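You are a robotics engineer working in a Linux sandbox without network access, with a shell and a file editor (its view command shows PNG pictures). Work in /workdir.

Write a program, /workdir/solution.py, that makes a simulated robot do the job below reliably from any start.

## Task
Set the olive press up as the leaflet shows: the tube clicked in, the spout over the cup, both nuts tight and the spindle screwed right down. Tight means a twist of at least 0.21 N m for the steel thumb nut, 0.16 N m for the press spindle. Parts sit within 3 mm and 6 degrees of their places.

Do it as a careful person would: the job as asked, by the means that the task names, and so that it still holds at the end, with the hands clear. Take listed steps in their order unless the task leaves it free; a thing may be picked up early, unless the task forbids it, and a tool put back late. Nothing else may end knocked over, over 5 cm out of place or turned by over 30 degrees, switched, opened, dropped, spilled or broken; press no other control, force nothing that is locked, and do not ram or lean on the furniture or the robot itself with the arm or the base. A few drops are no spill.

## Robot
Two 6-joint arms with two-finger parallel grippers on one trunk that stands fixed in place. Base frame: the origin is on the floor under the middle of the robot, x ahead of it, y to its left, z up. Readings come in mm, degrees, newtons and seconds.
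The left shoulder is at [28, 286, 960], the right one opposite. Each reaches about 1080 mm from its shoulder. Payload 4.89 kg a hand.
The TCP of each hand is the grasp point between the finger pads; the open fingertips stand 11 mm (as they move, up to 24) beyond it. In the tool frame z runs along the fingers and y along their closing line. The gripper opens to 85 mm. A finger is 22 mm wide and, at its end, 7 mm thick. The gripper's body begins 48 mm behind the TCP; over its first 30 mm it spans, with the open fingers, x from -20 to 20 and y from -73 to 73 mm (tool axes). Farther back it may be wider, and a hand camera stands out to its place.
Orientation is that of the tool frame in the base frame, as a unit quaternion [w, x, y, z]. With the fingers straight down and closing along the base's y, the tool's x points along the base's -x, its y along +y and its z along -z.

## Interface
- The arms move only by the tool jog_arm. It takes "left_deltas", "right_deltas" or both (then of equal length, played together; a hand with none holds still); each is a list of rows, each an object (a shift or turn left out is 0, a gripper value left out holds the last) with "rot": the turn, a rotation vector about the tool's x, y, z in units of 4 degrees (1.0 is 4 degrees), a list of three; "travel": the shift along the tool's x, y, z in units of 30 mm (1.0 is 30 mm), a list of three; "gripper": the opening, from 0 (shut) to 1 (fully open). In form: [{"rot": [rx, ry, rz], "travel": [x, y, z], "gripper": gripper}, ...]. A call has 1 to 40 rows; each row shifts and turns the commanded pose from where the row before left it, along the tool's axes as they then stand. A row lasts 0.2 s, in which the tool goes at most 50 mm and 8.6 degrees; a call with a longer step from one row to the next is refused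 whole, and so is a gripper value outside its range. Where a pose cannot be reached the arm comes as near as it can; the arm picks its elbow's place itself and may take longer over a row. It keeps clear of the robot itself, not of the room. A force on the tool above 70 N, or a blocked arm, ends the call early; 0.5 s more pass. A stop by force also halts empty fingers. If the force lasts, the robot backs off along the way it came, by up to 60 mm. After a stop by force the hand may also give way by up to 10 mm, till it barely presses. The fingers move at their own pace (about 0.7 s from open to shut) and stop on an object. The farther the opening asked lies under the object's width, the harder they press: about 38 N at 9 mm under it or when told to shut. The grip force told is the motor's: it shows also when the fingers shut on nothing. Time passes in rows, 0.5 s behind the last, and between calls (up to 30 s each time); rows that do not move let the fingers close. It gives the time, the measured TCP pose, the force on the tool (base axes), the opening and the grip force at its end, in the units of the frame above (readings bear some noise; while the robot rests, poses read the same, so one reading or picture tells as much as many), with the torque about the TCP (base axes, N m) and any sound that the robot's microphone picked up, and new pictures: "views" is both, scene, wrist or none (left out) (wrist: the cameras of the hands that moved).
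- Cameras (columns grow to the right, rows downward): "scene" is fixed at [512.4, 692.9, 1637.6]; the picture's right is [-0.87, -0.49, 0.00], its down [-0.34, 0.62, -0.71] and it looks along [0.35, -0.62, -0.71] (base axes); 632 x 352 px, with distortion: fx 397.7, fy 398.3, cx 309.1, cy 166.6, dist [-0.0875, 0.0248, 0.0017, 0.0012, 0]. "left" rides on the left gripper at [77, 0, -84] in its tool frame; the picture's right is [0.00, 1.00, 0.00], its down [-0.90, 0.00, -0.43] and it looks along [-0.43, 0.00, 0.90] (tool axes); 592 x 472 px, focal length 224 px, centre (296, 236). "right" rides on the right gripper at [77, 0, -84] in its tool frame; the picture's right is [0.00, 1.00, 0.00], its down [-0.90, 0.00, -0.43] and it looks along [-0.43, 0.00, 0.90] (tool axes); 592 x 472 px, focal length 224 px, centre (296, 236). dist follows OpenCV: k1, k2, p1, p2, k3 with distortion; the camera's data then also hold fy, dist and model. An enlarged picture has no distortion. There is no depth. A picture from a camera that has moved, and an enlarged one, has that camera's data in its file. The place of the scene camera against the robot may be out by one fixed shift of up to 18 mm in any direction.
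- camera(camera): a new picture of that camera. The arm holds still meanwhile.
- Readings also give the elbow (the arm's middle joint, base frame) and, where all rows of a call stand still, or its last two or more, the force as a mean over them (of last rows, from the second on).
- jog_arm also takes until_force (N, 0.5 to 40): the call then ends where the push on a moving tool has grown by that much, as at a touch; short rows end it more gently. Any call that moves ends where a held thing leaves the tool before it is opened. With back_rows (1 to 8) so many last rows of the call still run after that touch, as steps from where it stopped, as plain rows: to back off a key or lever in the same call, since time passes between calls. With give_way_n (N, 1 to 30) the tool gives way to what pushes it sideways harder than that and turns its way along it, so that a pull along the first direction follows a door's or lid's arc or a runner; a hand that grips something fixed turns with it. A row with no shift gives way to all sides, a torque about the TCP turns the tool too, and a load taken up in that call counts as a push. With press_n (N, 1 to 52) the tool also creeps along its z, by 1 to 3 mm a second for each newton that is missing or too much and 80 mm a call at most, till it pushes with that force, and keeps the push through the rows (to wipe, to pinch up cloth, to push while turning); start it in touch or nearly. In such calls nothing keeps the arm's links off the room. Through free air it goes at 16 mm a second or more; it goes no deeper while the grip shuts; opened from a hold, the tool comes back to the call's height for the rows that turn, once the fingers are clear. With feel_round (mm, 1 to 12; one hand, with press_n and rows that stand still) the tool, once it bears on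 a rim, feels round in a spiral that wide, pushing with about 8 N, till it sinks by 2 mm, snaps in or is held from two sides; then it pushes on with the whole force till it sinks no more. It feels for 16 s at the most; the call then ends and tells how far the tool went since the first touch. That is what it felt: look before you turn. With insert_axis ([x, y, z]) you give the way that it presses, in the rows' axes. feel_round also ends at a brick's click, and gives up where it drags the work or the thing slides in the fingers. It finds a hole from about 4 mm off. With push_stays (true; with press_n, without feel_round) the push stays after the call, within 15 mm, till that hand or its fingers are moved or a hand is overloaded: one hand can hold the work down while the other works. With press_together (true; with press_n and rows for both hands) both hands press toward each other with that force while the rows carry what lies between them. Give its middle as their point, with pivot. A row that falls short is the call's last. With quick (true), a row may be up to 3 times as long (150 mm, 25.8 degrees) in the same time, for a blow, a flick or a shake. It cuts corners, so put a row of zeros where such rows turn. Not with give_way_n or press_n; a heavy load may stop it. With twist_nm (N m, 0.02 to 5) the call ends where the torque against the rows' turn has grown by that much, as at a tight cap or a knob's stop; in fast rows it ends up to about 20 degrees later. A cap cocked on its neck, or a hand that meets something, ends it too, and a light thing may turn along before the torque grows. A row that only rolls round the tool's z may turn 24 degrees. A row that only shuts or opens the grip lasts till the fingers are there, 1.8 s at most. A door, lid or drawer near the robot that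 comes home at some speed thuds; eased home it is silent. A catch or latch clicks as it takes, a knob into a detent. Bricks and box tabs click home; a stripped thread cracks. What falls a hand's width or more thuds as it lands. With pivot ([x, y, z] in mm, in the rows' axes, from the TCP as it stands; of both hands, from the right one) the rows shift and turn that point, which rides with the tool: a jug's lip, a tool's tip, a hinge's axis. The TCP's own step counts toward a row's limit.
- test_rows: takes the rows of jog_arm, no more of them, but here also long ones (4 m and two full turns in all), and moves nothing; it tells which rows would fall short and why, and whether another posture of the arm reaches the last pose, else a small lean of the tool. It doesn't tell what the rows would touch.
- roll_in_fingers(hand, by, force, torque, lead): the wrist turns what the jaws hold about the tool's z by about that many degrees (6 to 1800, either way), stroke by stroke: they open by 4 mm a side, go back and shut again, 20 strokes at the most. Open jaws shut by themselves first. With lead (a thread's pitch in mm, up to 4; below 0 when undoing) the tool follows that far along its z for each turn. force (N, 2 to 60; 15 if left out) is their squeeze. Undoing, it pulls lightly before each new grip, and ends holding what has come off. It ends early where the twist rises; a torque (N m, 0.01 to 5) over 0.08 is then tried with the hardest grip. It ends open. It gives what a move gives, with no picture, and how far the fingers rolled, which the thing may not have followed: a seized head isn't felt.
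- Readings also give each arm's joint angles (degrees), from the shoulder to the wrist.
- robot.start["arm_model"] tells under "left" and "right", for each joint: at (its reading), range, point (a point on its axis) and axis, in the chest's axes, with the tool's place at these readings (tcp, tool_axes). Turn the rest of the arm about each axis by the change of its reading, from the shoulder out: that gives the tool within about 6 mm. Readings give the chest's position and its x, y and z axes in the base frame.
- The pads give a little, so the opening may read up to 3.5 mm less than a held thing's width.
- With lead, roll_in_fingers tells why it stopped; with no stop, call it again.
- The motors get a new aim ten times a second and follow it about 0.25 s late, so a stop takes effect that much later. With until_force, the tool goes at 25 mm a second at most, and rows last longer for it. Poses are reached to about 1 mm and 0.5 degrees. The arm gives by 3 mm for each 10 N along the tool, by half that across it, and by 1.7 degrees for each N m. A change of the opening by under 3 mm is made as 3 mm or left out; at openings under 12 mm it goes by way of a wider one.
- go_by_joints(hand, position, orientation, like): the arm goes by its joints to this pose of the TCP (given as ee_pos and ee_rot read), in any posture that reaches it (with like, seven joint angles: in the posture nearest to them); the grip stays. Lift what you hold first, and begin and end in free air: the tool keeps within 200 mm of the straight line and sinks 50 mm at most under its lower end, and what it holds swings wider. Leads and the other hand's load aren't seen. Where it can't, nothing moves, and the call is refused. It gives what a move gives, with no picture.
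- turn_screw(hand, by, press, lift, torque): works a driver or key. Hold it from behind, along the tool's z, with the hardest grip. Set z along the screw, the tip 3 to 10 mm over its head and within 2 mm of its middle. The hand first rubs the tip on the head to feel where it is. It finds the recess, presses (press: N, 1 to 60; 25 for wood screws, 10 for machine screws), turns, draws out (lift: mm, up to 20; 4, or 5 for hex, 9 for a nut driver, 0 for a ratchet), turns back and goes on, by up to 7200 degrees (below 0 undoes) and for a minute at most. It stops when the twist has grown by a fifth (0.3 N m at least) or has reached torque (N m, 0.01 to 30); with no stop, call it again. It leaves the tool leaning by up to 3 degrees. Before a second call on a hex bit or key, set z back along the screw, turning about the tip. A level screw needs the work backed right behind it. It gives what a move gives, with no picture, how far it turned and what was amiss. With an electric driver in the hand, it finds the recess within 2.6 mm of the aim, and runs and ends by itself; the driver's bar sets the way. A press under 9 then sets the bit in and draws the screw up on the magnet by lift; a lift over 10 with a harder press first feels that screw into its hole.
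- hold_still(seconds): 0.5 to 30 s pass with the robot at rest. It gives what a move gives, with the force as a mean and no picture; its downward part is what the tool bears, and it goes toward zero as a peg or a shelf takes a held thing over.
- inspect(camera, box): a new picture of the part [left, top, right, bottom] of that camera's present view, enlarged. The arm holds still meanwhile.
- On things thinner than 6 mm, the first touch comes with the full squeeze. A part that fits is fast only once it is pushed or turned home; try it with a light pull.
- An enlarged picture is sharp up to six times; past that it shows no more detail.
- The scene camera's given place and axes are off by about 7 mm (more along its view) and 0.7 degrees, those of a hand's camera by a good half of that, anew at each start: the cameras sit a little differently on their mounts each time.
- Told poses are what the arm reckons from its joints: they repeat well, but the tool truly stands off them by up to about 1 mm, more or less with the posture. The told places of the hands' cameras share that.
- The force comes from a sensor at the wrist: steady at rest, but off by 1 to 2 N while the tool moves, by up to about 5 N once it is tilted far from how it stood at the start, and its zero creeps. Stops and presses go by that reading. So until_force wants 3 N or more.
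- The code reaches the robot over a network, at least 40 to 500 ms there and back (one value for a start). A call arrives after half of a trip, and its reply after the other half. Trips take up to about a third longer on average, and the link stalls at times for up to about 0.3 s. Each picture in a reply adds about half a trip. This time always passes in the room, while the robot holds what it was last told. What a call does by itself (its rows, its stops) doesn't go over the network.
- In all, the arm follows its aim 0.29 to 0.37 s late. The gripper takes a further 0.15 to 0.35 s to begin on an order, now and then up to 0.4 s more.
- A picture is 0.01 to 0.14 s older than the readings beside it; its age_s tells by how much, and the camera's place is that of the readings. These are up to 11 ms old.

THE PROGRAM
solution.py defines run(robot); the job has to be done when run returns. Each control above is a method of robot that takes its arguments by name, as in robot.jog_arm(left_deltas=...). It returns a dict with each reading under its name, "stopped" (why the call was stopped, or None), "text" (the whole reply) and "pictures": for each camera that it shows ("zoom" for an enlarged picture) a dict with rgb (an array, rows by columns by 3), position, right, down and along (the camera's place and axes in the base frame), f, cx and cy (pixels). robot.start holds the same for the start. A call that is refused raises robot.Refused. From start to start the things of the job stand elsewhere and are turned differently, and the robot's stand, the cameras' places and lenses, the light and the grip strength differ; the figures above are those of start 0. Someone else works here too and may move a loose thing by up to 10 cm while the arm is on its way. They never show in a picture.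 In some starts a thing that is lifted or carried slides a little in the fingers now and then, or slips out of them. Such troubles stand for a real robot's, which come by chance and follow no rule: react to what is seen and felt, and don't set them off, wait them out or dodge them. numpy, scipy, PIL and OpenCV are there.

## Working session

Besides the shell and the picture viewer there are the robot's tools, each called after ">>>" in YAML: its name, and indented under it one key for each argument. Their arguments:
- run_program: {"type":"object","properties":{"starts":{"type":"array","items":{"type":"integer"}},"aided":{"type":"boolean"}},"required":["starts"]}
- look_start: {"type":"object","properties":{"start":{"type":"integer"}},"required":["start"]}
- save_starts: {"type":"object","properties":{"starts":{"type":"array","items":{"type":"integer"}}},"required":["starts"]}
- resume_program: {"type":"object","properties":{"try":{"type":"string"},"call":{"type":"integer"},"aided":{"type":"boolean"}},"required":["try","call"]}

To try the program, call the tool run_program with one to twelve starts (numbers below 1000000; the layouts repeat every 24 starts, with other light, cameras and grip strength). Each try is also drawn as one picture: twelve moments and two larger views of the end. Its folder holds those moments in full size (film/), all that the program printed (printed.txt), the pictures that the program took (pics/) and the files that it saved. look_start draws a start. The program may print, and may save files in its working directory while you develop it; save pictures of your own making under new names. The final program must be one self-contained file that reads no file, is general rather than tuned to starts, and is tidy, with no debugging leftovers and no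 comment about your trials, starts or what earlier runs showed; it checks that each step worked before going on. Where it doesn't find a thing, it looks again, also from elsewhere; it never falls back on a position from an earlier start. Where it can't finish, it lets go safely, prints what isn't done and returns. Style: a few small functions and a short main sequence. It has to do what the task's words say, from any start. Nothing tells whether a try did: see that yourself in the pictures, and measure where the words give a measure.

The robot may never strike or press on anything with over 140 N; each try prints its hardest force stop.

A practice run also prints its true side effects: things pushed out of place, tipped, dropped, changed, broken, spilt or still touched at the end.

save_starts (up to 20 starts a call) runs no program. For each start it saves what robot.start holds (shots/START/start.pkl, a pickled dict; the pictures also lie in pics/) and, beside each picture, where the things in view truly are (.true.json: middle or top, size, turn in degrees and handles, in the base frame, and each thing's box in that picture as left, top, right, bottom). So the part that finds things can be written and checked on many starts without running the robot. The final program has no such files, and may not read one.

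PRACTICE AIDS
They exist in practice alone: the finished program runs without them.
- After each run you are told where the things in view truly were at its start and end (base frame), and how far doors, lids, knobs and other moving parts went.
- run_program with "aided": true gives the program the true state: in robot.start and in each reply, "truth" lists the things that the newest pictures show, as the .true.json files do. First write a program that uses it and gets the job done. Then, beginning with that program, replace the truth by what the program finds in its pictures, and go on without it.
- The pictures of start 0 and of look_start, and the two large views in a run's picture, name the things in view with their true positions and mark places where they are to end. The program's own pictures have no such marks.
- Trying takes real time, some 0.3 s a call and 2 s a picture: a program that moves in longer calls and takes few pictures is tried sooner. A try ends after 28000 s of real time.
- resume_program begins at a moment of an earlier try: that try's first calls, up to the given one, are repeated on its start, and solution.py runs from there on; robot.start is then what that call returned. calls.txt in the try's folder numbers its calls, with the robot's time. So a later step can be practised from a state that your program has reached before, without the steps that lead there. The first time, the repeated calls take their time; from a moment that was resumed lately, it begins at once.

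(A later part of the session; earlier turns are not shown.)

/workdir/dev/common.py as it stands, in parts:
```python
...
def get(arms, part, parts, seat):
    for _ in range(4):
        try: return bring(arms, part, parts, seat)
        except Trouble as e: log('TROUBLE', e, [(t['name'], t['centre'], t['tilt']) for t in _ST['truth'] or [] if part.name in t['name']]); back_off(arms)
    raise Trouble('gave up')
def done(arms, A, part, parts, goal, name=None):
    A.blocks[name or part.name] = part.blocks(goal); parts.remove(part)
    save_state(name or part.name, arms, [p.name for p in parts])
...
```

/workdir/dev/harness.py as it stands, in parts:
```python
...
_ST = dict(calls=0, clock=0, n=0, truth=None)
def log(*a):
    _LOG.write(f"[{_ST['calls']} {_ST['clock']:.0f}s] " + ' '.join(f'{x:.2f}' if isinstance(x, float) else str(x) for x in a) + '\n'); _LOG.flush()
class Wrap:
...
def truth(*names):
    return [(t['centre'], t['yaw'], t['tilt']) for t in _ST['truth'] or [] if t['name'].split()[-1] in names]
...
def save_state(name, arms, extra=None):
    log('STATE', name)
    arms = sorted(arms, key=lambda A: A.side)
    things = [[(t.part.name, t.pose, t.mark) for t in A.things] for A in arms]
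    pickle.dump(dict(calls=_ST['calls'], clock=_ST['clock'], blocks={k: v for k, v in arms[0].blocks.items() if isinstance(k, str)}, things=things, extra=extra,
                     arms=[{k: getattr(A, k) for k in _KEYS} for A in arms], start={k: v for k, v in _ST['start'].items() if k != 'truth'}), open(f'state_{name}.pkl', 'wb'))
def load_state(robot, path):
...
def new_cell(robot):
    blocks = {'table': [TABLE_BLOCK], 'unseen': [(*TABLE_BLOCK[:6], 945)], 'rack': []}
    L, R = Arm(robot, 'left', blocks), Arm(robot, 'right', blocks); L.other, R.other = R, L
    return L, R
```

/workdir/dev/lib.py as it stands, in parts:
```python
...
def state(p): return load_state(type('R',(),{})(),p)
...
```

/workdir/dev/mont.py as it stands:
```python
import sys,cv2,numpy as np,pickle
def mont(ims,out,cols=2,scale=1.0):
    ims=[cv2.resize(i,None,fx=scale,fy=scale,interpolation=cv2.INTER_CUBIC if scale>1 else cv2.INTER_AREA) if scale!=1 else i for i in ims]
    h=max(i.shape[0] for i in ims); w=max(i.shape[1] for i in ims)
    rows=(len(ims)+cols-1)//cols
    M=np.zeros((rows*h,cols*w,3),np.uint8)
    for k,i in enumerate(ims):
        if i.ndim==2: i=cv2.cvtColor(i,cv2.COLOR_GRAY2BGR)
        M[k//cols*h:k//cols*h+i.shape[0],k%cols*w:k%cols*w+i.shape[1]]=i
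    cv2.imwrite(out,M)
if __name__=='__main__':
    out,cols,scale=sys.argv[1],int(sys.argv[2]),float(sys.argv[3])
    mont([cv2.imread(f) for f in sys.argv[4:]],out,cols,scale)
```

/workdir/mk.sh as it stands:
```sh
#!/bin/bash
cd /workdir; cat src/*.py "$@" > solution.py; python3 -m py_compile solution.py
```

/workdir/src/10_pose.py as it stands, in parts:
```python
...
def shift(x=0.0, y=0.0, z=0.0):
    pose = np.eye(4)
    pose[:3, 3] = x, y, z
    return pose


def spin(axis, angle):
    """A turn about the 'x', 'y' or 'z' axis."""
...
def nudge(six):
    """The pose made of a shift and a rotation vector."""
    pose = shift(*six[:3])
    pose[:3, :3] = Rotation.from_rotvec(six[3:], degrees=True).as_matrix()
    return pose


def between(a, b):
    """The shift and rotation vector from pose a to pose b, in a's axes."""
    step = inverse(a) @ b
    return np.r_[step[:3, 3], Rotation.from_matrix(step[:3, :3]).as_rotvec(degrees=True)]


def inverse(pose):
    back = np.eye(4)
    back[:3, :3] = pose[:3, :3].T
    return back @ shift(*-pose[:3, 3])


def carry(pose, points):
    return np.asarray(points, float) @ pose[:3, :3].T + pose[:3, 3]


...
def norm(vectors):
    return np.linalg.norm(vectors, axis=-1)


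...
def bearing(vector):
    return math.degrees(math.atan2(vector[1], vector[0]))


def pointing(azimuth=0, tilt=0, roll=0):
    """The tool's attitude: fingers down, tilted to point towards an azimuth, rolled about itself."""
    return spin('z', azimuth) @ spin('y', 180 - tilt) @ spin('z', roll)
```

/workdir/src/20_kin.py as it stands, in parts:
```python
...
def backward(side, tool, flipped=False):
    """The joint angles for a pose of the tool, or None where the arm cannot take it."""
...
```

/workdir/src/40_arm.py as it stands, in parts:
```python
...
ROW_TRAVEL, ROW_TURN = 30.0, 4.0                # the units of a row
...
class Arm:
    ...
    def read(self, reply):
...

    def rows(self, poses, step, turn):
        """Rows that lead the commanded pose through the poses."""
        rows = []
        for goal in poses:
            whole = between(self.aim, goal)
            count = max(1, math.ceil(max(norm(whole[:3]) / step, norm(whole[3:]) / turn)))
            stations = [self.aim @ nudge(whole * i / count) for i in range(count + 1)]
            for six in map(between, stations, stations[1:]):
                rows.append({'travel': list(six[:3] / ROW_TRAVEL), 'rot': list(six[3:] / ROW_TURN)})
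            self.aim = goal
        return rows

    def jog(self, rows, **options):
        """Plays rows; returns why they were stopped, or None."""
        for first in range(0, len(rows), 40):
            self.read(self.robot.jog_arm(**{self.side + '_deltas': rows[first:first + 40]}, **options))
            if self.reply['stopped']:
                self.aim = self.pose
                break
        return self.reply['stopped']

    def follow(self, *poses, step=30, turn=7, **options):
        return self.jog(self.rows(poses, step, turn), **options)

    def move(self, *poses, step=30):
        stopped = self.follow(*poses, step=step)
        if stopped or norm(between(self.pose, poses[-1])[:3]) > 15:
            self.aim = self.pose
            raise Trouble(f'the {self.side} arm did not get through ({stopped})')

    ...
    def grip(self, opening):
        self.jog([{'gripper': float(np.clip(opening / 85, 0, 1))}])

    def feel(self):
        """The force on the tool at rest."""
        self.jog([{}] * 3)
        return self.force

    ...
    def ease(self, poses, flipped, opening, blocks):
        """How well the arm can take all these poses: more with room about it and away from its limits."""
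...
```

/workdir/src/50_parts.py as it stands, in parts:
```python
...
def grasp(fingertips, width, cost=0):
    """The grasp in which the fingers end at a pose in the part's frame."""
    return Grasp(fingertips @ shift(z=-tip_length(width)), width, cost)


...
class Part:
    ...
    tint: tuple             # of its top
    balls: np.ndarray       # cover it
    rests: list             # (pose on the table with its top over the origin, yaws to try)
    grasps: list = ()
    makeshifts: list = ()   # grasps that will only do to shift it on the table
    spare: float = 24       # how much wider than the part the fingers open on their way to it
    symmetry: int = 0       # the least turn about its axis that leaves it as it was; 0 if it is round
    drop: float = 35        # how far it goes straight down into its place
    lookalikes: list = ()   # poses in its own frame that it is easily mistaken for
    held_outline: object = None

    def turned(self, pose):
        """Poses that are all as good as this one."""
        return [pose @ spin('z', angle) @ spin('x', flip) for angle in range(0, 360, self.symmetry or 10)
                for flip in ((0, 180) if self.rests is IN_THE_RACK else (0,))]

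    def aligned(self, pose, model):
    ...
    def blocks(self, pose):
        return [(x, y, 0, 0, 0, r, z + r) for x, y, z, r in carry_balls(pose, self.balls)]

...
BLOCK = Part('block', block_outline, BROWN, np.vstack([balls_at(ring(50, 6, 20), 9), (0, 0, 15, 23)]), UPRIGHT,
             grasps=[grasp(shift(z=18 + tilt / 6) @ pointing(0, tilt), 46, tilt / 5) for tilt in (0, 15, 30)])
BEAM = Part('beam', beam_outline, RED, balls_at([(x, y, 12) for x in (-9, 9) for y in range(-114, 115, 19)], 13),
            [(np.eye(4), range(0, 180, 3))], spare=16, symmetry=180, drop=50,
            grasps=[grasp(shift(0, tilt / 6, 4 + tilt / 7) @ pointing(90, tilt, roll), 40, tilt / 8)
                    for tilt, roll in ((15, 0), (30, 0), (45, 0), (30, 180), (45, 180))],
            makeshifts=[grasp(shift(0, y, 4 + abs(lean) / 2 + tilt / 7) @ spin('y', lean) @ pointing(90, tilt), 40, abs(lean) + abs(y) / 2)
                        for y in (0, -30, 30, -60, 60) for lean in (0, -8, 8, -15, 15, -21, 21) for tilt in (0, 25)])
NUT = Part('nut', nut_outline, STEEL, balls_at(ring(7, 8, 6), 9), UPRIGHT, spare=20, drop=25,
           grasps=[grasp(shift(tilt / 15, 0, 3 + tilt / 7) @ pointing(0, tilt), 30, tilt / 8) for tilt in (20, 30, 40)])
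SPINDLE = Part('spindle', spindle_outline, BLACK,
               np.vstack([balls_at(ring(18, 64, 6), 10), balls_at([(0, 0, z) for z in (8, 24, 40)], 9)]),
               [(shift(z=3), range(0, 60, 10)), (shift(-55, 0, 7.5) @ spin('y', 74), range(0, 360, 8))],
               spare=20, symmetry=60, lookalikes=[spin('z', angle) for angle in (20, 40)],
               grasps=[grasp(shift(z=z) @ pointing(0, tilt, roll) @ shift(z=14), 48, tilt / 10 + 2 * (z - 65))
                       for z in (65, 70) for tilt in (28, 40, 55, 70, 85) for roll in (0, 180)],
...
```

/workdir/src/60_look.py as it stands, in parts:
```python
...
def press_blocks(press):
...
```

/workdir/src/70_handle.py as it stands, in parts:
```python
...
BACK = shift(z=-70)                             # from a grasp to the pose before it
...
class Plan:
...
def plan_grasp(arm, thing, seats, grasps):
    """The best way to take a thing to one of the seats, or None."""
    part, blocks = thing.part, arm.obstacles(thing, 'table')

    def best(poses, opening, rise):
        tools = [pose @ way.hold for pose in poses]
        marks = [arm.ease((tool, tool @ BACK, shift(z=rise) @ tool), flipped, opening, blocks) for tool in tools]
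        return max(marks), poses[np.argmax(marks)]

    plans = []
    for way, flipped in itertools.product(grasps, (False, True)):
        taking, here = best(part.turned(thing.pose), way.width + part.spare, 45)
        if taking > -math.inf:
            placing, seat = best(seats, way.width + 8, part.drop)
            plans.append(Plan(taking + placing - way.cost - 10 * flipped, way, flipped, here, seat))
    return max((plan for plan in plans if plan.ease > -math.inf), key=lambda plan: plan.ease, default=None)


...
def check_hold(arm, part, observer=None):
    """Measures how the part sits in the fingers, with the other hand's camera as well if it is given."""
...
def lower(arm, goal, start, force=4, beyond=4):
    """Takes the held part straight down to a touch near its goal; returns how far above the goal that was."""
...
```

```bash
cd /workdir && sed -n '/plan tube/,/TROUBLE/p' runs/014_start5/log.txt | cut -c1-240 | head -14; grep -n "tube" runs/014_start5/log.txt | sed -n '8,16p' | cut -c1-200; sed -n '106,113p' runs/014_start5/calls.txt
```

```text
[113 266s] plan tube 107.36 [ -7.  60.  53.  83. 110. -13.] [ 19.  55.  79. 190.  89.  -1.]
[117 279s] seen tube [ 0.14  0.78  0.59  0.48 -0.08 -0.  ] 0.73863256
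[125 293s] grip tube 21.20 35.90 [-1.  -1.4 -1.2] [ 0.21 -0.04 -0.14]
[127 295s] lifted 21.20 [-1.4 -1.3 -2.5] [ 0.24 -0.05 -0.16]
[131 303s] hold tube [-0.71 -1.25 -0.04 -8.61  0.08 -5.78] 0.66
[131 303s] STATE over_tube
[137 312s] lower [-0.2  -0.1  12.83] [ 0.5 -0.6  0.3] [0.03 0.18 0.1 ] True
[138 330s]    TEXT the left tool went since the first touch: [-2.5, -1.0, -0.7]
[138 330s] push [-2.7  -0.9   1.33] [ 4.7 -1.4  7.5] [-0.07  0.    0.04]
[140 330s] hold tube [ 0.1  -0.55 -1.11 -9.32 -2.25 -6.58] 0.57
[143 335s] placed [17.07 -0.1   0.    0.   -0.   -0.  ] 0.05612438 [([868.0, 0.0, 846.0], 145.0, 0)]
[143 335s] STATE tube
37:[117 279s] seen tube [ 0.14  0.78  0.59  0.48 -0.08 -0.  ] 0.73863256
38:[125 293s] grip tube 21.20 35.90 [-1.  -1.4 -1.2] [ 0.21 -0.04 -0.14]
40:[131 303s] hold tube [-0.71 -1.25 -0.04 -8.61  0.08 -5.78] 0.66
41:[131 303s] STATE over_tube
45:[140 330s] hold tube [ 0.1  -0.55 -1.11 -9.32 -2.25 -6.58] 0.57
47:[143 335s] STATE tube
106 253.2 s jog_arm
107 255.3 s jog_arm
108 255.5 s inspect
109 263.4 s jog_arm
110 265.1 s jog_arm
111 266.4 s jog_arm
112 266.5 s inspect
113 273.2 s inspect
```

```bash
cd /workdir && grep -n -B4 -A2 -E "left the tool|TROUBLE" runs/01[1-5]_start*/log.txt | cut -c1-230 | head -40
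```

```text
runs/013_start0/log.txt-29-[95 234s] round left beam [1030.  298.] 0.87; tube [692. 248.] 0.64; nut [953. -47.] 0.15;
runs/013_start0/log.txt-30-[96 234s] closer tube [682.9  217.61 751.  ] 0.692323
runs/013_start0/log.txt-31-[96 234s] plan tube 107.14 [-13.  46.  88. 108.  52.  52.] [ 24.  56.  69. 169.  96.   6.]
runs/013_start0/log.txt-32-[100 251s] seen tube [-0.01 -1.26  0.44 -0.2   0.   -0.03] 0.00
runs/013_start0/log.txt:33:[100 251s] TROUBLE the tube is no longer where it was
runs/013_start0/log.txt-34-[104 258s] round left beam [1030.  298.] 0.87; tube [652. 316.] 0.73;
runs/013_start0/log.txt-35-[105 258s] closer tube [643.92 285.75 751.  ] 0.68085927
runs/013_start0/log.txt-36-[105 258s] plan tube 107.62 [-20.  41.  97. 110.  54.  44.] [ 24.  56.  69. 169.  96.   6.]
runs/013_start0/log.txt-37-[109 275s] seen tube [   0.     -0.12   57.07 -179.38    1.46    0.04] 0.5296658
runs/013_start0/log.txt:38:[109 275s] TROUBLE the tube is no longer where it was
runs/013_start0/log.txt-39-[113 282s] round left beam [1030.  298.] 0.87; tube [653. 315.] 0.68; nut [949. -29.] 0.18; spindle [935. 612.] 0.16; stand [673. 383.] 0.47;
runs/013_start0/log.txt-40-[114 282s] closer tube [644.24 285.55 751.  ] 0.64929694
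runs/013_start0/log.txt-41-[114 282s] plan tube 84.41 [-17.  39.  98. 116.  62.  53.] [ 24.  59.  72. 185.  97.   5.]
runs/013_start0/log.txt-42-[118 300s] seen tube [ 0.02  0.67 -1.3   0.47 -0.01 -1.29] 0.6018128
runs/013_start0/log.txt-43-[125 311s] grip tube 21.90 37.90 [-0.2 -0.6 -1.5] [-0.02  0.01 -0.01]
runs/013_start0/log.txt:44:[126 313s]    TEXT stopped in row 4 (left hand): the held thing left the tool; the commanded pose is now the measured one
runs/013_start0/log.txt:45:[126 313s] TROUBLE the left arm did not get through (stopped in row 4 (left hand): the held thing left the tool; the commanded pose is now the measured one)
runs/013_start0/log.txt-46-[127 313s] hold tube [-2.45  0.26 -2.46 -0.01 -0.18 -0.01] 0.11
runs/013_start0/log.txt-47-[127 313s] STATE over_tube
--
runs/014_start1/log.txt-32-[100 241s] seen tube [ 0.26  1.47 -0.06  1.19 -0.21 -0.  ] 0.6132711
runs/014_start1/log.txt-33-[106 251s] grip tube 21.60 45.20 [0.  1.8 1.9] [-0.24 -0.02  0.09]
runs/014_start1/log.txt-34-[108 254s] lifted 21.60 [-0.4  1.7 -0.9] [-0.21 -0.01  0.07]
runs/014_start1/log.txt-35-[109 258s]    TEXT heard: thud
runs/014_start1/log.txt:36:[109 258s]    TEXT stopped in row 15 (left hand): the held thing left the tool; the commanded pose is now the measured one
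runs/014_start1/log.txt:37:[109 258s] TROUBLE the left arm did not get through (stopped in row 15 (left hand): the held thing left the tool; the commanded pose is now the measured one)
runs/014_start1/log.txt-38-[115 271s] round right nut [ 679. -411.] 1.00; nut [ 754. -360.] 1.00; mat [ 915. -402.] 0.64; mat [ 919. -350.] 0.63; block [ 712. -243.] 0.52; mat [ 927. -298.] 0.43; spindle [ 774. -566.] 0.42; mat [ 
runs/014_start1/log.txt-39-[120 295s] round left beam [977. 360.] 0.59; tube [743. 293.] 0.40; spindle [829. 614.] 0.15;
--
runs/014_start5/log.txt-18-[66 169s] round left beam [922. 354.] 0.87; pan [757. 276.] 0.73; tube [738. 465.] 0.69;
runs/014_start5/log.txt-19-[67 169s] closer pan [742.83 276.95 740.  ] 0.54703975
runs/014_start5/log.txt-20-[67 169s] plan pan 89.65 [  6.  48.  79. 126.  90.  30.] [  16.   58.   47.  105.   90. -134.]
runs/014_start5/log.txt-21-[71 185s] seen pan [-0.72 -1.08  0.01 -0.01 -0.    0.33] 0.7318575
runs/014_start5/log.txt:22:[75 191s] TROUBLE the fingers met something over the pan
runs/014_start5/log.txt-23-[81 199s] round left beam [922. 353.] 0.85; pan [716. 223.] 0.69; tube [738. 465.] 0.36;
runs/014_start5/log.txt-24-[82 199s] closer pan [702.23 224.36 740.  ] 0.73516035
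```

```bash
cd /workdir && cat > dev/g4.py <<'E'
exec(open('/workdir/dev/lib.py').read())
L,R,_=state('runs/024_start1/state_beam.pkl')
for px,py in ((870,-100),(870,-50),(870,50),(920,-50),(920,50)):
    press=shift(px,py)
    B=np.array(press_blocks(press)+BEAM.blocks(press@shift(z=904))+BLOCK.blocks(press@shift(z=858)))
    for name,part,pose,w in (('nutR',NUT,shift(0,-105,928),42),('nutL',NUT,shift(0,105,928),42),('spin',SPINDLE,shift(z=890),68)):
        o=[]
        for A in (R,L):
            for tilt in (0,10,20,30,40,50):
                hold=grasp(shift(tilt/15,0,3+tilt/7)@pointing(0,tilt),30).hold if part is NUT else grasp(shift(z=65)@pointing(0,tilt)@shift(z=14),48).hold
                ok=[a for a in range(-180,181,5) for j in [backward(A.side,shift(z=30)@press@pose@spin('z',a)@hold)] if j is not None and j[2]>20 and A.ease([press@pose@spin('z',a)@hold],False,w,B)>-1e9]
                o.append(f"{min(ok)}..{max(ok)}{'' if len(ok)==(max(ok)-min(ok))//5+1 else '*'}" if ok else '-')
            o.append('|')
        print(px,py,name,*o)
E
python3 dev/g4.py
```

```text
870 -100 nutR -160..175 -110..140 -90..120 -85..110 -80..110 -80..105 | - - - - -65..-10 -80..0 |
870 -100 nutL - 5..50 -35..85 -40..95 -45..100 -50..100 | - -60..10 -90..35 -95..45 -100..50 -100..50 |
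870 -100 spin - -60..105 -65..105 -65..105 -65..105 -65..105 | - - - -75..10 -90..20 -95..30 |
870 -50 nutR -160..175 -90..125 -80..115 -75..110 -75..105 -75..105 | - - - -65..-10 -80..10 -90..15 |
870 -50 nutL - - -15..75 -30..90 -35..95 -40..100 | - -90..40 -100..55 -105..55 -105..60 -105..60 |
870 -50 spin - -35..80 -50..95 -55..100 -55..105 -60..105 | - - -70..10 -90..30 -95..35 -100..40 |
870 50 nutR - -40..90 -55..100 -55..105 -60..105 -60..105 | - - -75..15 -90..30 -95..35 -100..40 |
870 50 nutL - - - 10..65 -10..80 -15..90 | -175..160 -125..90 -115..80 -110..75 -105..75 -105..75 |
870 50 spin - - -10..70 -30..90 -35..95 -40..100 | - -80..35 -95..50 -100..55 -105..55 -105..60 |
920 -50 nutR - -35..65 -55..85 -60..90 -60..95 -65..95 | - - - - -55..-15 -70..0 |
920 -50 nutL - - - -5..65 -20..80 -25..85 | - - -70..25 -85..40 -90..45 -95..50 |
920 -50 spin - - -20..65 -35..80 -40..90 -45..90 | - - - -60..5 -75..20 -85..25 |
920 50 nutR - - -25..70 -40..85 -45..90 -50..95 | - - - -65..5 -80..20 -85..25 |
920 50 nutL - - - - 15..55 0..70 | - -65..35 -85..55 -90..60 -95..60 -95..65 |
920 50 spin - - - -5..60 -20..75 -25..85 | - - -65..20 -80..35 -90..40 -90..45 |
```

```bash
cd /workdir && tail -2 runs/024_start1/calls.txt && python3 - <<'E'
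s=open('src/70_handle.py').read()
s=s.replace('''    def best(poses, opening, rise):
        tools = [pose @ way.hold for pose in poses]
        marks = [arm.ease((tool, tool @ BACK, shift(z=rise) @ tool), flipped, opening, blocks) for tool in tools]
''','''    def best(poses, opening, rise, swing=0):
        marks = [arm.ease((pose @ way.hold, pose @ way.hold @ BACK, shift(z=rise) @ pose @ way.hold, pose @ spin('z', -swing) @ way.hold),
                          flipped, opening, blocks) for pose in poses]
''').replace("best(seats, way.width + 8, part.drop)","best(seats, way.width + 8, part.drop, part.swing)")
open('src/70_handle.py','w').write(s)
s=open('src/50_parts.py').read()
s=s.replace("    lookalikes: list = ()  ","    swing: float = 0        # how far the hand must be able to turn it clockwise there\n    lookalikes: list = ()  ")
s=s.replace("UPRIGHT, spare=20, drop=25,","UPRIGHT, spare=20, drop=25, swing=80,").replace("spare=20, symmetry=60,","spare=20, symmetry=60, swing=60,")
open('src/50_parts.py','w').write(s)
E
cat > dev/t9.py <<'E'
def arc(axis, hold, a, b, pitch=0):
    n = math.ceil(abs(b - a) / 7)
    return [axis @ shift(z=pitch * (t - a) / 360) @ spin('z', t) @ hold for t in np.linspace(a, b, n + 1)[1:]]
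def run(robot):
    robot = Wrap(robot)
    L, R, names = load_state(robot, '/workdir/runs/024_start1/state_beam.pkl'); arms = (R, L)
    parts = [globals()[n.upper()] for n in names]
    A, goal = get(arms, NUT, parts, shift(0, -105, 940))
    check_hold(A, NUT, A.other)
    save_state('over_nut', arms, goal)
    tr = lambda: [t for t in truth('nut') if t[0][2] > 800]
    h = lower(A, goal, 8, beyond=10)
    log(tr())
    hold = inverse(A.held)
    z = h
    for dz in (-1.5, -3):
        A.follow(goal @ shift(z=h + dz) @ hold); log('press', dz, A.feel(), A.moment, A.pose[2, 3] - (goal @ hold)[2, 3], tr())
    z = h - 3
    for k in range(8):
        for a in range(0, 90, 30):
            A.follow(*arc(goal @ shift(z=z), hold, -a, -a - 30), turn=8)
            log('turn', k, a + 30, A.feel(), A.moment, A.pose[2, 3] - (goal @ hold)[2, 3], tr())
        z = A.pose[2, 3] - (goal @ hold)[2, 3]
        A.grip(42); log('open', A.feel(), A.moment, tr())
        A.follow(*arc(goal @ shift(z=z), hold, -90, 0), turn=8)
        m = (A.feel(), A.moment)
        A.grip(18); log('shut', *m, A.opening, A.feel(), A.moment, tr())
        z -= 1.5
    log([t for t in _ST['truth'] if 'nut' in t['name']])
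E
./mk.sh dev/harness.py dev/common.py dev/t9.py
```

```text
397 881.3 s jog_arm
398 881.4 s inspect
```

>>> resume_program:
  try: "024_start1"
  call: 398
  aided: true

```text
start 1: the program ran to its end; ended at 1122 s after 146 calls; force stops 0; side effects: press nut2 is still touched; picture: runs/025_start1/film.png
truly, at the start (base frame, mm): blue tasting cup middle [796.0, 456.0, 763.0], turned 71.0 degrees; spouted oil pan middle [726.0, 211.0, 752.0], turned -81.0 degrees; woven press mat middle [933.0, -246.0, 806.0], turned -5.0 degrees; woven press mat middle [928.0, -297.0, 806.0], turned -5.0 degrees; steel press disc middle [914.0, -453.0, 806.0], turned -5.0 degrees; woven press mat middle [923.0, -349.0, 806.0], turned -5.0 degrees; woven press mat middle [919.0, -401.0, 806.0], turned -5.0 degrees; wooden pressure block middle [713.0, -242.0, 758.0], turned -143.0 degrees; red cross beam middle [977.0, 360.0, 752.0], turned -155.0 degrees; centre tube middle [696.0, 414.0, 751.0], turned 80.0 degrees; steel thumb nut middle [679.0, -410.0, 748.0], turned 164.0 degrees; steel thumb nut middle [755.0, -359.0, 748.0], turned -71.0 degrees; press spindle middle [774.0, -566.0, 757.0], turned -114.0 degrees
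truly, at the end (base frame, mm): blue tasting cup middle [754.0, -50.0, 777.0], turned 60.0 degrees; spouted oil pan middle [855.0, -51.0, 822.0], turned -90.0 degrees; woven press mat middle [868.0, -52.0, 843.0], turned -29.0 degrees; woven press mat middle [870.0, -50.0, 853.0], turned -26.0 degrees; steel press disc middle [867.0, -52.0, 836.0], turned 6.0 degrees; woven press mat middle [867.0, -52.0, 829.0], turned -36.0 degrees; woven press mat middle [867.0, -52.0, 819.0], turned -4.0 degrees; wooden pressure block middle [869.0, -51.0, 876.0], turned -173.0 degrees; red cross beam middle [870.0, -50.0, 916.0], turned 90.0 degrees; centre tube middle [869.0, -51.0, 845.0], turned -174.0 degrees; steel thumb nut middle [679.0, -410.0, 748.0], turned 164.0 degrees; steel thumb nut middle [870.0, -155.0, 942.0], turned 5.0 degrees; press spindle middle [774.0, -566.0, 757.0], turned -114.0 degrees; mat rack middle [923.0, -349.0, 761.0], turned -95.0 degrees; leaflet middle [1168.0, -128.0, 873.0], turned -94.0 degrees; spindle block middle [750.0, -462.0, 755.0], turned -90.0 degrees
```

```bash
cd /workdir; cut -c1-200 runs/025_start1/log.txt | sed -E 's/^\[[0-9]+ //' | head -75; tail -1 runs/025_start1/log.txt
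```

```text
891s] round right nut [ 754. -360.] 1.00; nut [ 679. -411.] 0.93; spindle [ 774. -568.] 0.48; stand [ 749. -463.] 0.99;
891s] closer nut [ 754.26 -360.52  740.  ] 0.90277445
891s] plan nut 99.14 [ -4.  41. 103. 164.  95.  15.] [  5.  43.  62. 119.  76. -44.]
902s] seen nut [-0.02  0.98 -0.    0.    0.    0.  ] 0.7777778
908s] there [ 0.02 -0.52 -0.   -0.    0.   -0.  ] 0.98601395
911s] grip nut 29.50 45.10 [-0.7  1.3  0.6] [-0.2  -0.11 -0.08]
912s]    TEXT stopped in row 4 (right hand): the held thing left the tool; the commanded pose is now the measured one
912s]    at [ 748.3 -357.6  812.2] [-0.6, 1.2, -0.6] 18.00
912s] TROUBLE the right arm did not get through (stopped in row 4 (right hand): the held thing left the tool; the commanded pose is now the measured one) [('steel thumb nut', [679.0, -410.0, 748.
922s] round right nut [ 753. -360.] 1.00; nut [ 679. -411.] 0.94; spindle [ 774. -567.] 0.40; stand [ 750. -463.] 1.00;
922s] closer nut [ 753.17 -360.58  740.  ] 0.93055165
922s] plan nut 99.16 [ -6.  41. 105. 165.  91.   4.] [  5.  43.  62. 119.  76. -44.]
933s] seen nut [ 0.09  0.26 -0.    0.    0.    0.  ] 0.8055556
937s] there [ 0.52  0.21 -0.   -0.    0.   -0.  ] 0.98583096
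940s] grip nut 29.90 45.00 [-0.8  1.6  0.4] [-0.25 -0.14 -0.11]
943s] lifted 29.90 [-1.1  1.4 -1.1] [-0.2 -0.2 -0.1]
948s] hold nut [-0.49  0.23  0.48 -0.02  0.9  -0.3 ] 0.92
948s] STATE over_nut
957s] lower [ 0.25  0.46 -4.49] [-1.1  0.9  1.1] [-0.11 -0.18 -0.09] True
957s] [([870.0, -155.0, 944.0], -6.0, 0)]
960s] press -1.50 [0.5 2.6 2.1] [-0.15 -0.33 -0.09] -4.49 [([870.0, -155.0, 944.0], -6.0, 0)]
962s] press -3 [0.  3.  5.3] [-0.16 -0.3  -0.09] -4.49 [([870.0, -155.0, 944.0], -6.0, 0)]
965s] turn 0 30 [4.  3.1 5.4] [-0.22 -0.26 -0.08] -4.79 [([870.0, -155.0, 944.0], -35.0, 0)]
968s] turn 0 60 [4.2 3.7 3.7] [-0.28 -0.3  -0.03] -4.79 [([870.0, -155.0, 944.0], -65.0, 0)]
971s] turn 0 90 [4.6 3.7 2.4] [-0.27 -0.08  0.  ] -4.69 [([870.0, -155.0, 944.0], -95.0, 0)]
974s] open [-1.  1.  0.] [-0.16 -0.16 -0.03] [([870.0, -155.0, 944.0], -95.0, 0)]
982s] shut [-1.1  1.   0.2] [-0.14 -0.17 -0.11] 29.90 [ 1.1 -0.8  0.8] [-0.16 -0.2  -0.11] [([870.0, -155.0, 944.0], -95.0, 0)]
985s] turn 1 30 [-1.4 -0.1  3.9] [-0.27 -0.32 -0.1 ] -4.49 [([870.0, -155.0, 944.0], -125.0, 0)]
988s] turn 1 60 [0.9 4.2 2.1] [-0.4  -0.19 -0.1 ] -4.59 [([870.0, -155.0, 943.0], -155.0, 0)]
991s] turn 1 90 [3.8 6.  1.5] [-0.31 -0.16  0.01] -4.79 [([870.0, -155.0, 943.0], 176.0, 0)]
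995s] open [-1.5  1.2 -0.1] [-0.19 -0.23 -0.02] [([870.0, -155.0, 943.0], 176.0, 0)]
1002s] shut [-1.1  0.5  0.2] [-0.06 -0.19 -0.09] 29.50 [ 2.6 -2.   0.5] [-0.11 -0.27 -0.12] [([870.0, -155.0, 943.0], 176.0, 0)]
1006s] turn 2 30 [2.1 1.2 2. ] [-0.29 -0.38 -0.13] -4.69 [([870.0, -155.0, 943.0], 146.0, 0)]
1009s] turn 2 60 [3.6 2.6 1.8] [-0.26 -0.35 -0.03] -4.89 [([870.0, -155.0, 943.0], 116.0, 0)]
1012s] turn 2 90 [6.7 6.5 1. ] [-0.31 -0.16  0.06] -5.09 [([870.0, -155.0, 943.0], 86.0, 0)]
1015s] open [-1.1  1.3 -0.1] [-0.21 -0.18 -0.04] [([870.0, -155.0, 943.0], 86.0, 0)]
1022s] shut [-1.3  1.   0.2] [-0.15 -0.21 -0.11] 29.50 [ 4.5 -2.9  0.6] [-0.18 -0.29 -0.17] [([870.0, -155.0, 943.0], 86.0, 0)]
1025s] turn 3 30 [ 4.4 -0.2  3.4] [-0.16 -0.34 -0.08] -4.59 [([870.0, -155.0, 943.0], 57.0, 0)]
1028s] turn 3 60 [2.9 3.  3. ] [-0.29 -0.32 -0.02] -4.69 [([870.0, -155.0, 943.0], 27.0, 0)]
1032s] turn 3 90 [9.9 6.3 2.7] [-0.18 -0.29  0.09] -4.79 [([870.0, -155.0, 943.0], -2.0, 0)]
1035s] open [-1.   1.3 -0.2] [-0.2  -0.18 -0.04] [([870.0, -155.0, 943.0], -2.0, 0)]
1042s] shut [-1.3  0.1  0.2] [-0.03 -0.2  -0.08] 29.50 [ 8.  -5.2  1. ] [-0.14 -0.3  -0.17] [([870.0, -155.0, 943.0], -2.0, 0)]
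1045s] turn 4 30 [ 5.6 -1.9  3.1] [-0.17 -0.38 -0.09] -3.89 [([870.0, -155.0, 943.0], -32.0, 0)]
1048s] turn 4 60 [5.7 2.1 1.9] [-0.25 -0.29 -0.02] -4.19 [([870.0, -155.0, 943.0], -61.0, 0)]
1051s] turn 4 90 [10.1  7.1  2.9] [-0.15 -0.38  0.11] -4.39 [([870.0, -155.0, 942.0], -90.0, 0)]
1054s] open [-1.1  1.1 -0.1] [-0.17 -0.18 -0.04] [([870.0, -155.0, 942.0], -90.0, 0)]
1062s] shut [-1.1  0.9  0.2] [-0.13 -0.18 -0.11] 29.50 [12.  -5.7  0.2] [-0.16 -0.29 -0.26] [([870.0, -155.0, 942.0], -90.0, 0)]
1065s] turn 5 30 [ 5.4 -2.2  2.6] [-0.19 -0.3  -0.13] -3.49 [([870.0, -155.0, 942.0], -118.0, 0)]
1068s] turn 5 60 [4.9 2.2 2.3] [-0.24 -0.29 -0.03] -3.49 [([870.0, -155.0, 942.0], -147.0, 0)]
1071s] turn 5 90 [10.7  7.9  2.7] [-0.06 -0.45  0.15] -3.89 [([870.0, -155.0, 942.0], -176.0, 0)]
1074s] open [-1.2  0.8 -0.4] [-0.14 -0.21 -0.02] [([870.0, -155.0, 942.0], -176.0, 0)]
1082s] shut [-0.9  0.6  0.2] [-0.08 -0.16 -0.08] 29.20 [ 8.8 -7.2  1.7] [-0.26 -0.49 -0.25] [([870.0, -155.0, 942.0], -176.0, 0)]
1085s] turn 6 30 [ 6.1 -3.5  2.6] [-0.19 -0.33 -0.16] -2.79 [([870.0, -155.0, 942.0], 154.0, 0)]
1088s] turn 6 60 [9.2 1.4 2. ] [-0.16 -0.25  0.  ] -2.89 [([870.0, -155.0, 942.0], 125.0, 0)]
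1091s] turn 6 90 [16.1  8.   1.1] [-0.15 -0.31  0.2 ] -2.89 [([870.0, -155.0, 942.0], 95.0, 0)]
1094s] open [-1.1  0.9  0. ] [-0.16 -0.17 -0.02] [([870.0, -155.0, 942.0], 95.0, 0)]
1102s] shut [-0.7 -0.3  0.6] [-0.08 -0.2  -0.09] 28.80 [ 9.9 -8.5  2.1] [-0.34 -0.5  -0.25] [([870.0, -155.0, 942.0], 95.0, 0)]
1105s] turn 7 30 [ 9.4 -4.1  3.7] [-0.28 -0.45 -0.15] -1.49 [([870.0, -155.0, 942.0], 65.0, 0)]
1108s] turn 7 60 [9.2 2.5 2.1] [-0.22 -0.29  0.  ] -1.59 [([870.0, -155.0, 942.0], 36.0, 0)]
1111s] turn 7 90 [16.3  9.3  1.2] [-0.22 -0.28  0.21] -1.99 [([870.0, -155.0, 942.0], 6.0, 0)]
1114s] open [-1.   0.9  0. ] [-0.14 -0.16 -0.03] [([870.0, -155.0, 942.0], 7.0, 0)]
1120s]    TEXT stopped in row 1 (right hand): the held thing left the tool; the commanded pose is now the measured one
1120s]    at [ 857.  -164.9  973.5] [-0.7, -1.2, 1.3] 18.70
1122s] shut [ 0.4 -3.5  0.7] [-0.21 -0.25 -0.2 ] 18.70 [-0.6  0.   1.4] [-0.02 -0.2  -0.07] [([870.0, -155.0, 942.0], 5.0, 0)]
1122s] [{'name': 'steel thumb nut', 'centre': [679.0, -410.0, 748.0], 'size': [30.0, 30.0, 17.0], 'yaw': 164.0, 'tilt': 0, 'foot_top_z': [740.0, 757.0]}, {'name': 'steel thumb nut', 'centre': [87
[544 1122s] [{'name': 'steel thumb nut', 'centre': [679.0, -410.0, 748.0], 'size': [30.0, 30.0, 17.0], 'yaw': 164.0, 'tilt': 0, 'foot_top_z': [740.0, 757.0]}, {'name': 'steel thumb nut', 'centre': [870.0, -155.0, 942.0], 'size': [30.0, 30.0, 17.0], 'yaw': 5.0, 'tilt': 0, 'foot_top_z': [933.0, 950.0]}]
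```

```bash
cd /workdir && cat > dev/t10.py <<'E'
def arc(axis, hold, a, b, pitch=0, by=7):
    n = math.ceil(abs(b - a) / by)
    return [axis @ shift(z=pitch * (t - a) / 360) @ spin('z', t) @ hold for t in np.linspace(a, b, n + 1)[1:]]
def run(robot):
    robot = Wrap(robot)
    L, R = new_cell(robot); A = R
    axis = shift(700, -300, 1050) @ spin('z', 60)
    for name, hold, grip in (('off10', pointing(0, 30) @ shift(z=-20), False), ('off0', pointing(0, 30), False), ('off0grip', pointing(0, 30), True), ('off40', pointing(0, 30) @ shift(z=-80), False)):
        A.aim = A.pose
        A.move(axis @ hold); A.feel(); log(name, between(A.aim, A.pose))
        for k in range(3):
            A.follow(*arc(axis, hold, 0, -90), turn=8)
            if grip: A.grip(42)
            a = between(A.aim, A.pose)
            A.follow(*arc(axis, hold, -90, 0), turn=8)
            if grip: A.grip(18)
            A.feel()
            log(name, a, between(A.aim, A.pose), A.pose[:3, 3] - A.aim[:3, 3])
E
./mk.sh dev/harness.py dev/common.py dev/t10.py
```

```text
(no output)
```

>>> run_program:
  starts: [1]
  aided: true

```text
start 1: the program ran to its end; ended at 116 s after 50 calls; force stops 0; side effects: none; picture: runs/026_start1/film.png
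truly, at the start (base frame, mm): blue tasting cup middle [796.0, 456.0, 763.0], turned 71.0 degrees; spouted oil pan middle [726.0, 211.0, 752.0], turned -81.0 degrees; woven press mat middle [933.0, -246.0, 806.0], turned -5.0 degrees; woven press mat middle [928.0, -297.0, 806.0], turned -5.0 degrees; steel press disc middle [914.0, -453.0, 806.0], turned -5.0 degrees; woven press mat middle [923.0, -349.0, 806.0], turned -5.0 degrees; woven press mat middle [919.0, -401.0, 806.0], turned -5.0 degrees; wooden pressure block middle [713.0, -242.0, 758.0], turned -143.0 degrees; red cross beam middle [977.0, 360.0, 752.0], turned -155.0 degrees; centre tube middle [696.0, 414.0, 751.0], turned 80.0 degrees; steel thumb nut middle [679.0, -410.0, 748.0], turned 164.0 degrees; steel thumb nut middle [755.0, -359.0, 748.0], turned -71.0 degrees; press spindle middle [774.0, -566.0, 757.0], turned -114.0 degrees
truly, at the end (base frame, mm): blue tasting cup middle [796.0, 456.0, 763.0], turned 71.0 degrees; spouted oil pan middle [726.0, 211.0, 752.0], turned -81.0 degrees; woven press mat middle [933.0, -246.0, 806.0], turned -5.0 degrees; woven press mat middle [928.0, -297.0, 806.0], turned -5.0 degrees; steel press disc middle [914.0, -453.0, 806.0], turned -5.0 degrees; woven press mat middle [923.0, -349.0, 806.0], turned -5.0 degrees; woven press mat middle [919.0, -401.0, 806.0], turned -5.0 degrees; wooden pressure block middle [713.0, -242.0, 758.0], turned -143.0 degrees; red cross beam middle [977.0, 360.0, 752.0], turned -155.0 degrees; centre tube middle [696.0, 414.0, 751.0], turned 80.0 degrees; steel thumb nut middle [679.0, -410.0, 748.0], turned 164.0 degrees; steel thumb nut middle [755.0, -359.0, 748.0], turned -71.0 degrees; press spindle middle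 [774.0, -566.0, 757.0], turned -114.0 degrees; spindle block middle [750.0, -462.0, 755.0], turned -90.0 degrees; mat rack middle [923.0, -349.0, 761.0], turned -95.0 degrees
```

```bash
cd /workdir && cat runs/026_start1/log.txt
```

```text
[2 4s] off10 [-0.04 -0.18  0.51  0.12 -0.06  0.1 ]
[5 12s] off10 [-0.6   0.7  -1.02 -0.35  0.08 -0.02] [-1.08  0.24 -0.62  0.09 -0.05 -0.  ] [0.1  0.66 1.08]
[8 20s] off10 [-0.96  0.89 -1.39 -0.08  0.13  0.02] [-2.19 -0.57 -1.37  0.05 -0.06 -0.15] [1.1  0.76 2.28]
[11 28s] off10 [-2.03  0.74 -2.15  0.03  0.11 -0.01] [-3.05 -0.51 -2.25  0.21 -0.01  0.07] [1.2  1.06 3.48]
[13 30s] off0 [ 0.21 -0.29 -0.23 -0.31  0.12 -0.06]
[16 38s] off0 [-0.46 -0.62 -0.54 -0.16  0.3   0.01] [ 0.84 -0.02 -0.6  -0.13 -0.35  0.1 ] [-0.5 -0.9  0.1]
[19 46s] off0 [-0.33 -0.67 -0.5  -0.02  0.25  0.12] [ 0.27  0.54 -0.85 -0.1  -0.02 -0.11] [-0.8 -0.3  0.6]
[22 54s] off0 [ 0.16 -0.68 -0.09 -0.25  0.18 -0.19] [ 0.76  0.12 -0.67 -0.15 -0.33  0.01] [-0.6 -0.8  0.2]
[24 57s] off0grip [-0.25  0.1  -0.09 -0.07  0.24  0.04]
[29 68s] off0grip [-0.02 -0.14 -0.1  -0.03  0.22 -0.36] [-0.42 -0.15  0.36 -0.28  0.38  0.1 ] [ 0.4  0.4 -0.1]
[34 78s] off0grip [-0.29  0.42  0.17  0.35  0.12 -0.21] [-0.16 -0.12  0.09  0.12  0.35 -0.01] [0.2 0.1 0. ]
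[39 89s] off0grip [-0.51  0.47 -0.05  0.24  0.18 -0.21] [-0.08 -0.05 -0.3  -0.25  0.3  -0.01] [ 0.  -0.1  0.3]
[41 92s] off40 [-0.1  -0.    0.62  0.26  0.22 -0.31]
[44 100s] off40 [-0.37  1.06 -0.15 -0.19 -0.19 -0.06] [-1.29 -0.39 -0.78  0.17 -0.02 -0.08] [0.7  0.44 1.32]
[47 108s] off40 [-1.32  1.36 -0.76  0.25 -0.18  0.19] [-3.03 -0.47 -2.08  0.13  0.1  -0.01] [1.2  1.14 3.32]
[50 116s] off40 [-2.53  1.64 -2.72  0.03  0.01  0.11] [-3.93 -0.56 -3.53  0.24  0.05 -0.2 ] [1.3  1.14 5.02]
```

```bash
cd /workdir && python3 - <<'E'
s=open('src/40_arm.py').read()
a=s.index('    def rows('); b=s.index('    def jog(')
s=s[:a]+'''    def rows(self, poses, step, turn):
        """Rows that lead the commanded pose through the poses, in the tenths to which the robot takes them."""
        rows = []
        for goal in poses:
            start, whole = self.aim, between(self.aim, goal)
            count = max(1, math.ceil(max(norm(whole[:3]) / step, norm(whole[3:]) / turn)))
            for share in np.arange(1, count + 1) / count:
                six = between(self.aim, start @ nudge(share * whole)).round(1)
                rows.append({'travel': list(six[:3] / ROW_TRAVEL), 'rot': list(six[3:] / ROW_TURN)})
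                self.aim = self.aim @ nudge(six)
        return rows

'''+s[b:]
open('src/40_arm.py','w').write(s)
E
cat > dev/t9.py <<'E'
def arc(axis, hold, a, b, pitch=0, by=7.5):
    n = math.ceil(abs(b - a) / by)
    return [axis @ shift(z=pitch * (t - a) / 360) @ spin('z', t) @ hold for t in np.linspace(a, b, n + 1)[1:]]
def screw(A, part, goal, h, swing, pitch, strokes, wide):
    tr = lambda: [t for t in truth(part.name, 'block') if t[0][2] > 800]
    hold = inverse(A.held); width = A.opening; A.load = []
    height = lambda: A.pose[2, 3] - (goal @ hold)[2, 3]
    z = h
    A.follow(goal @ shift(z=z - 2.5) @ hold)
    for k in range(strokes):
        st = A.follow(*arc(goal @ shift(z=z - 2.5 * (k == 0)), hold, 0, -swing, pitch), turn=8, twist_nm=0.3)
        at = -bearing((inverse(goal) @ A.pose @ inverse(hold))[:, 0])
        f, m, hh = A.feel(), A.moment, height()
        A.grip(width + wide)
        f0, m0 = A.feel(), A.moment
        log(k, f'at {at:.0f} z {z:.1f} {hh:.1f}', f - f0, m - m0, tr())
        z -= pitch * at / 360
        if st: return
        A.follow(*arc(goal @ shift(z=z), hold, -at, 0), turn=8)
        A.grip(width - 12)
def run(robot):
    robot = Wrap(robot)
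    L, R, names = load_state(robot, '/workdir/runs/024_start1/state_beam.pkl'); arms = (R, L)
    parts = [globals()[n.upper()] for n in names]
    A, goal = get(arms, NUT, parts, shift(0, -105, 940))
    check_hold(A, NUT, A.other)
    h = lower(A, goal, 8, beyond=10)
    screw(A, NUT, goal, h, 90, 1.25, 30, 12)
    A.held = None; A.move(A.aim @ BACK)
    done(arms, A, NUT, parts, A.press @ shift(0, -105, 928), 'nut0')
    A, goal = get(arms, SPINDLE, parts, shift(0, 0, 928))
    check_hold(A, SPINDLE, A.other)
    save_state('over_spindle', arms, goal)
    h = lower(A, goal, 8, beyond=15)
    screw(A, SPINDLE, goal, h, 60, 3, 14, 18)
E
./mk.sh dev/harness.py dev/common.py dev/t9.py
```

```text
(no output)
```

>>> resume_program:
  try: "024_start1"
  call: 398
  aided: true

```text
start 1: the program ran to its end; ended at 1297 s after 221 calls; force stops 0; side effects: none; picture: runs/027_start1/film.png
truly, at the start (base frame, mm): blue tasting cup middle [796.0, 456.0, 763.0], turned 71.0 degrees; spouted oil pan middle [726.0, 211.0, 752.0], turned -81.0 degrees; woven press mat middle [933.0, -246.0, 806.0], turned -5.0 degrees; woven press mat middle [928.0, -297.0, 806.0], turned -5.0 degrees; steel press disc middle [914.0, -453.0, 806.0], turned -5.0 degrees; woven press mat middle [923.0, -349.0, 806.0], turned -5.0 degrees; woven press mat middle [919.0, -401.0, 806.0], turned -5.0 degrees; wooden pressure block middle [713.0, -242.0, 758.0], turned -143.0 degrees; red cross beam middle [977.0, 360.0, 752.0], turned -155.0 degrees; centre tube middle [696.0, 414.0, 751.0], turned 80.0 degrees; steel thumb nut middle [679.0, -410.0, 748.0], turned 164.0 degrees; steel thumb nut middle [755.0, -359.0, 748.0], turned -71.0 degrees; press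 spindle middle [774.0, -566.0, 757.0], turned -114.0 degrees
truly, at the end (base frame, mm): blue tasting cup middle [754.0, -50.0, 777.0], turned 60.0 degrees; spouted oil pan middle [855.0, -51.0, 822.0], turned -90.0 degrees; woven press mat middle [868.0, -52.0, 843.0], turned -29.0 degrees; woven press mat middle [870.0, -50.0, 853.0], turned -26.0 degrees; steel press disc middle [867.0, -52.0, 836.0], turned 6.0 degrees; woven press mat middle [867.0, -52.0, 829.0], turned -36.0 degrees; woven press mat middle [867.0, -52.0, 819.0], turned -4.0 degrees; wooden pressure block middle [869.0, -51.0, 876.0], turned -173.0 degrees; red cross beam middle [870.0, -50.0, 916.0], turned 90.0 degrees; steel thumb nut middle [870.0, -155.0, 936.0], turned -143.0 degrees; steel thumb nut middle [755.0, -359.0, 748.0], turned -71.0 degrees; press spindle middle [870.0, -50.0, 943.0], turned -13.0 degrees; leaflet middle [1168.0, -128.0, 873.0], turned -94.0 degrees; mat rack middle [923.0, -349.0, 761.0], turned -95.0 degrees
```

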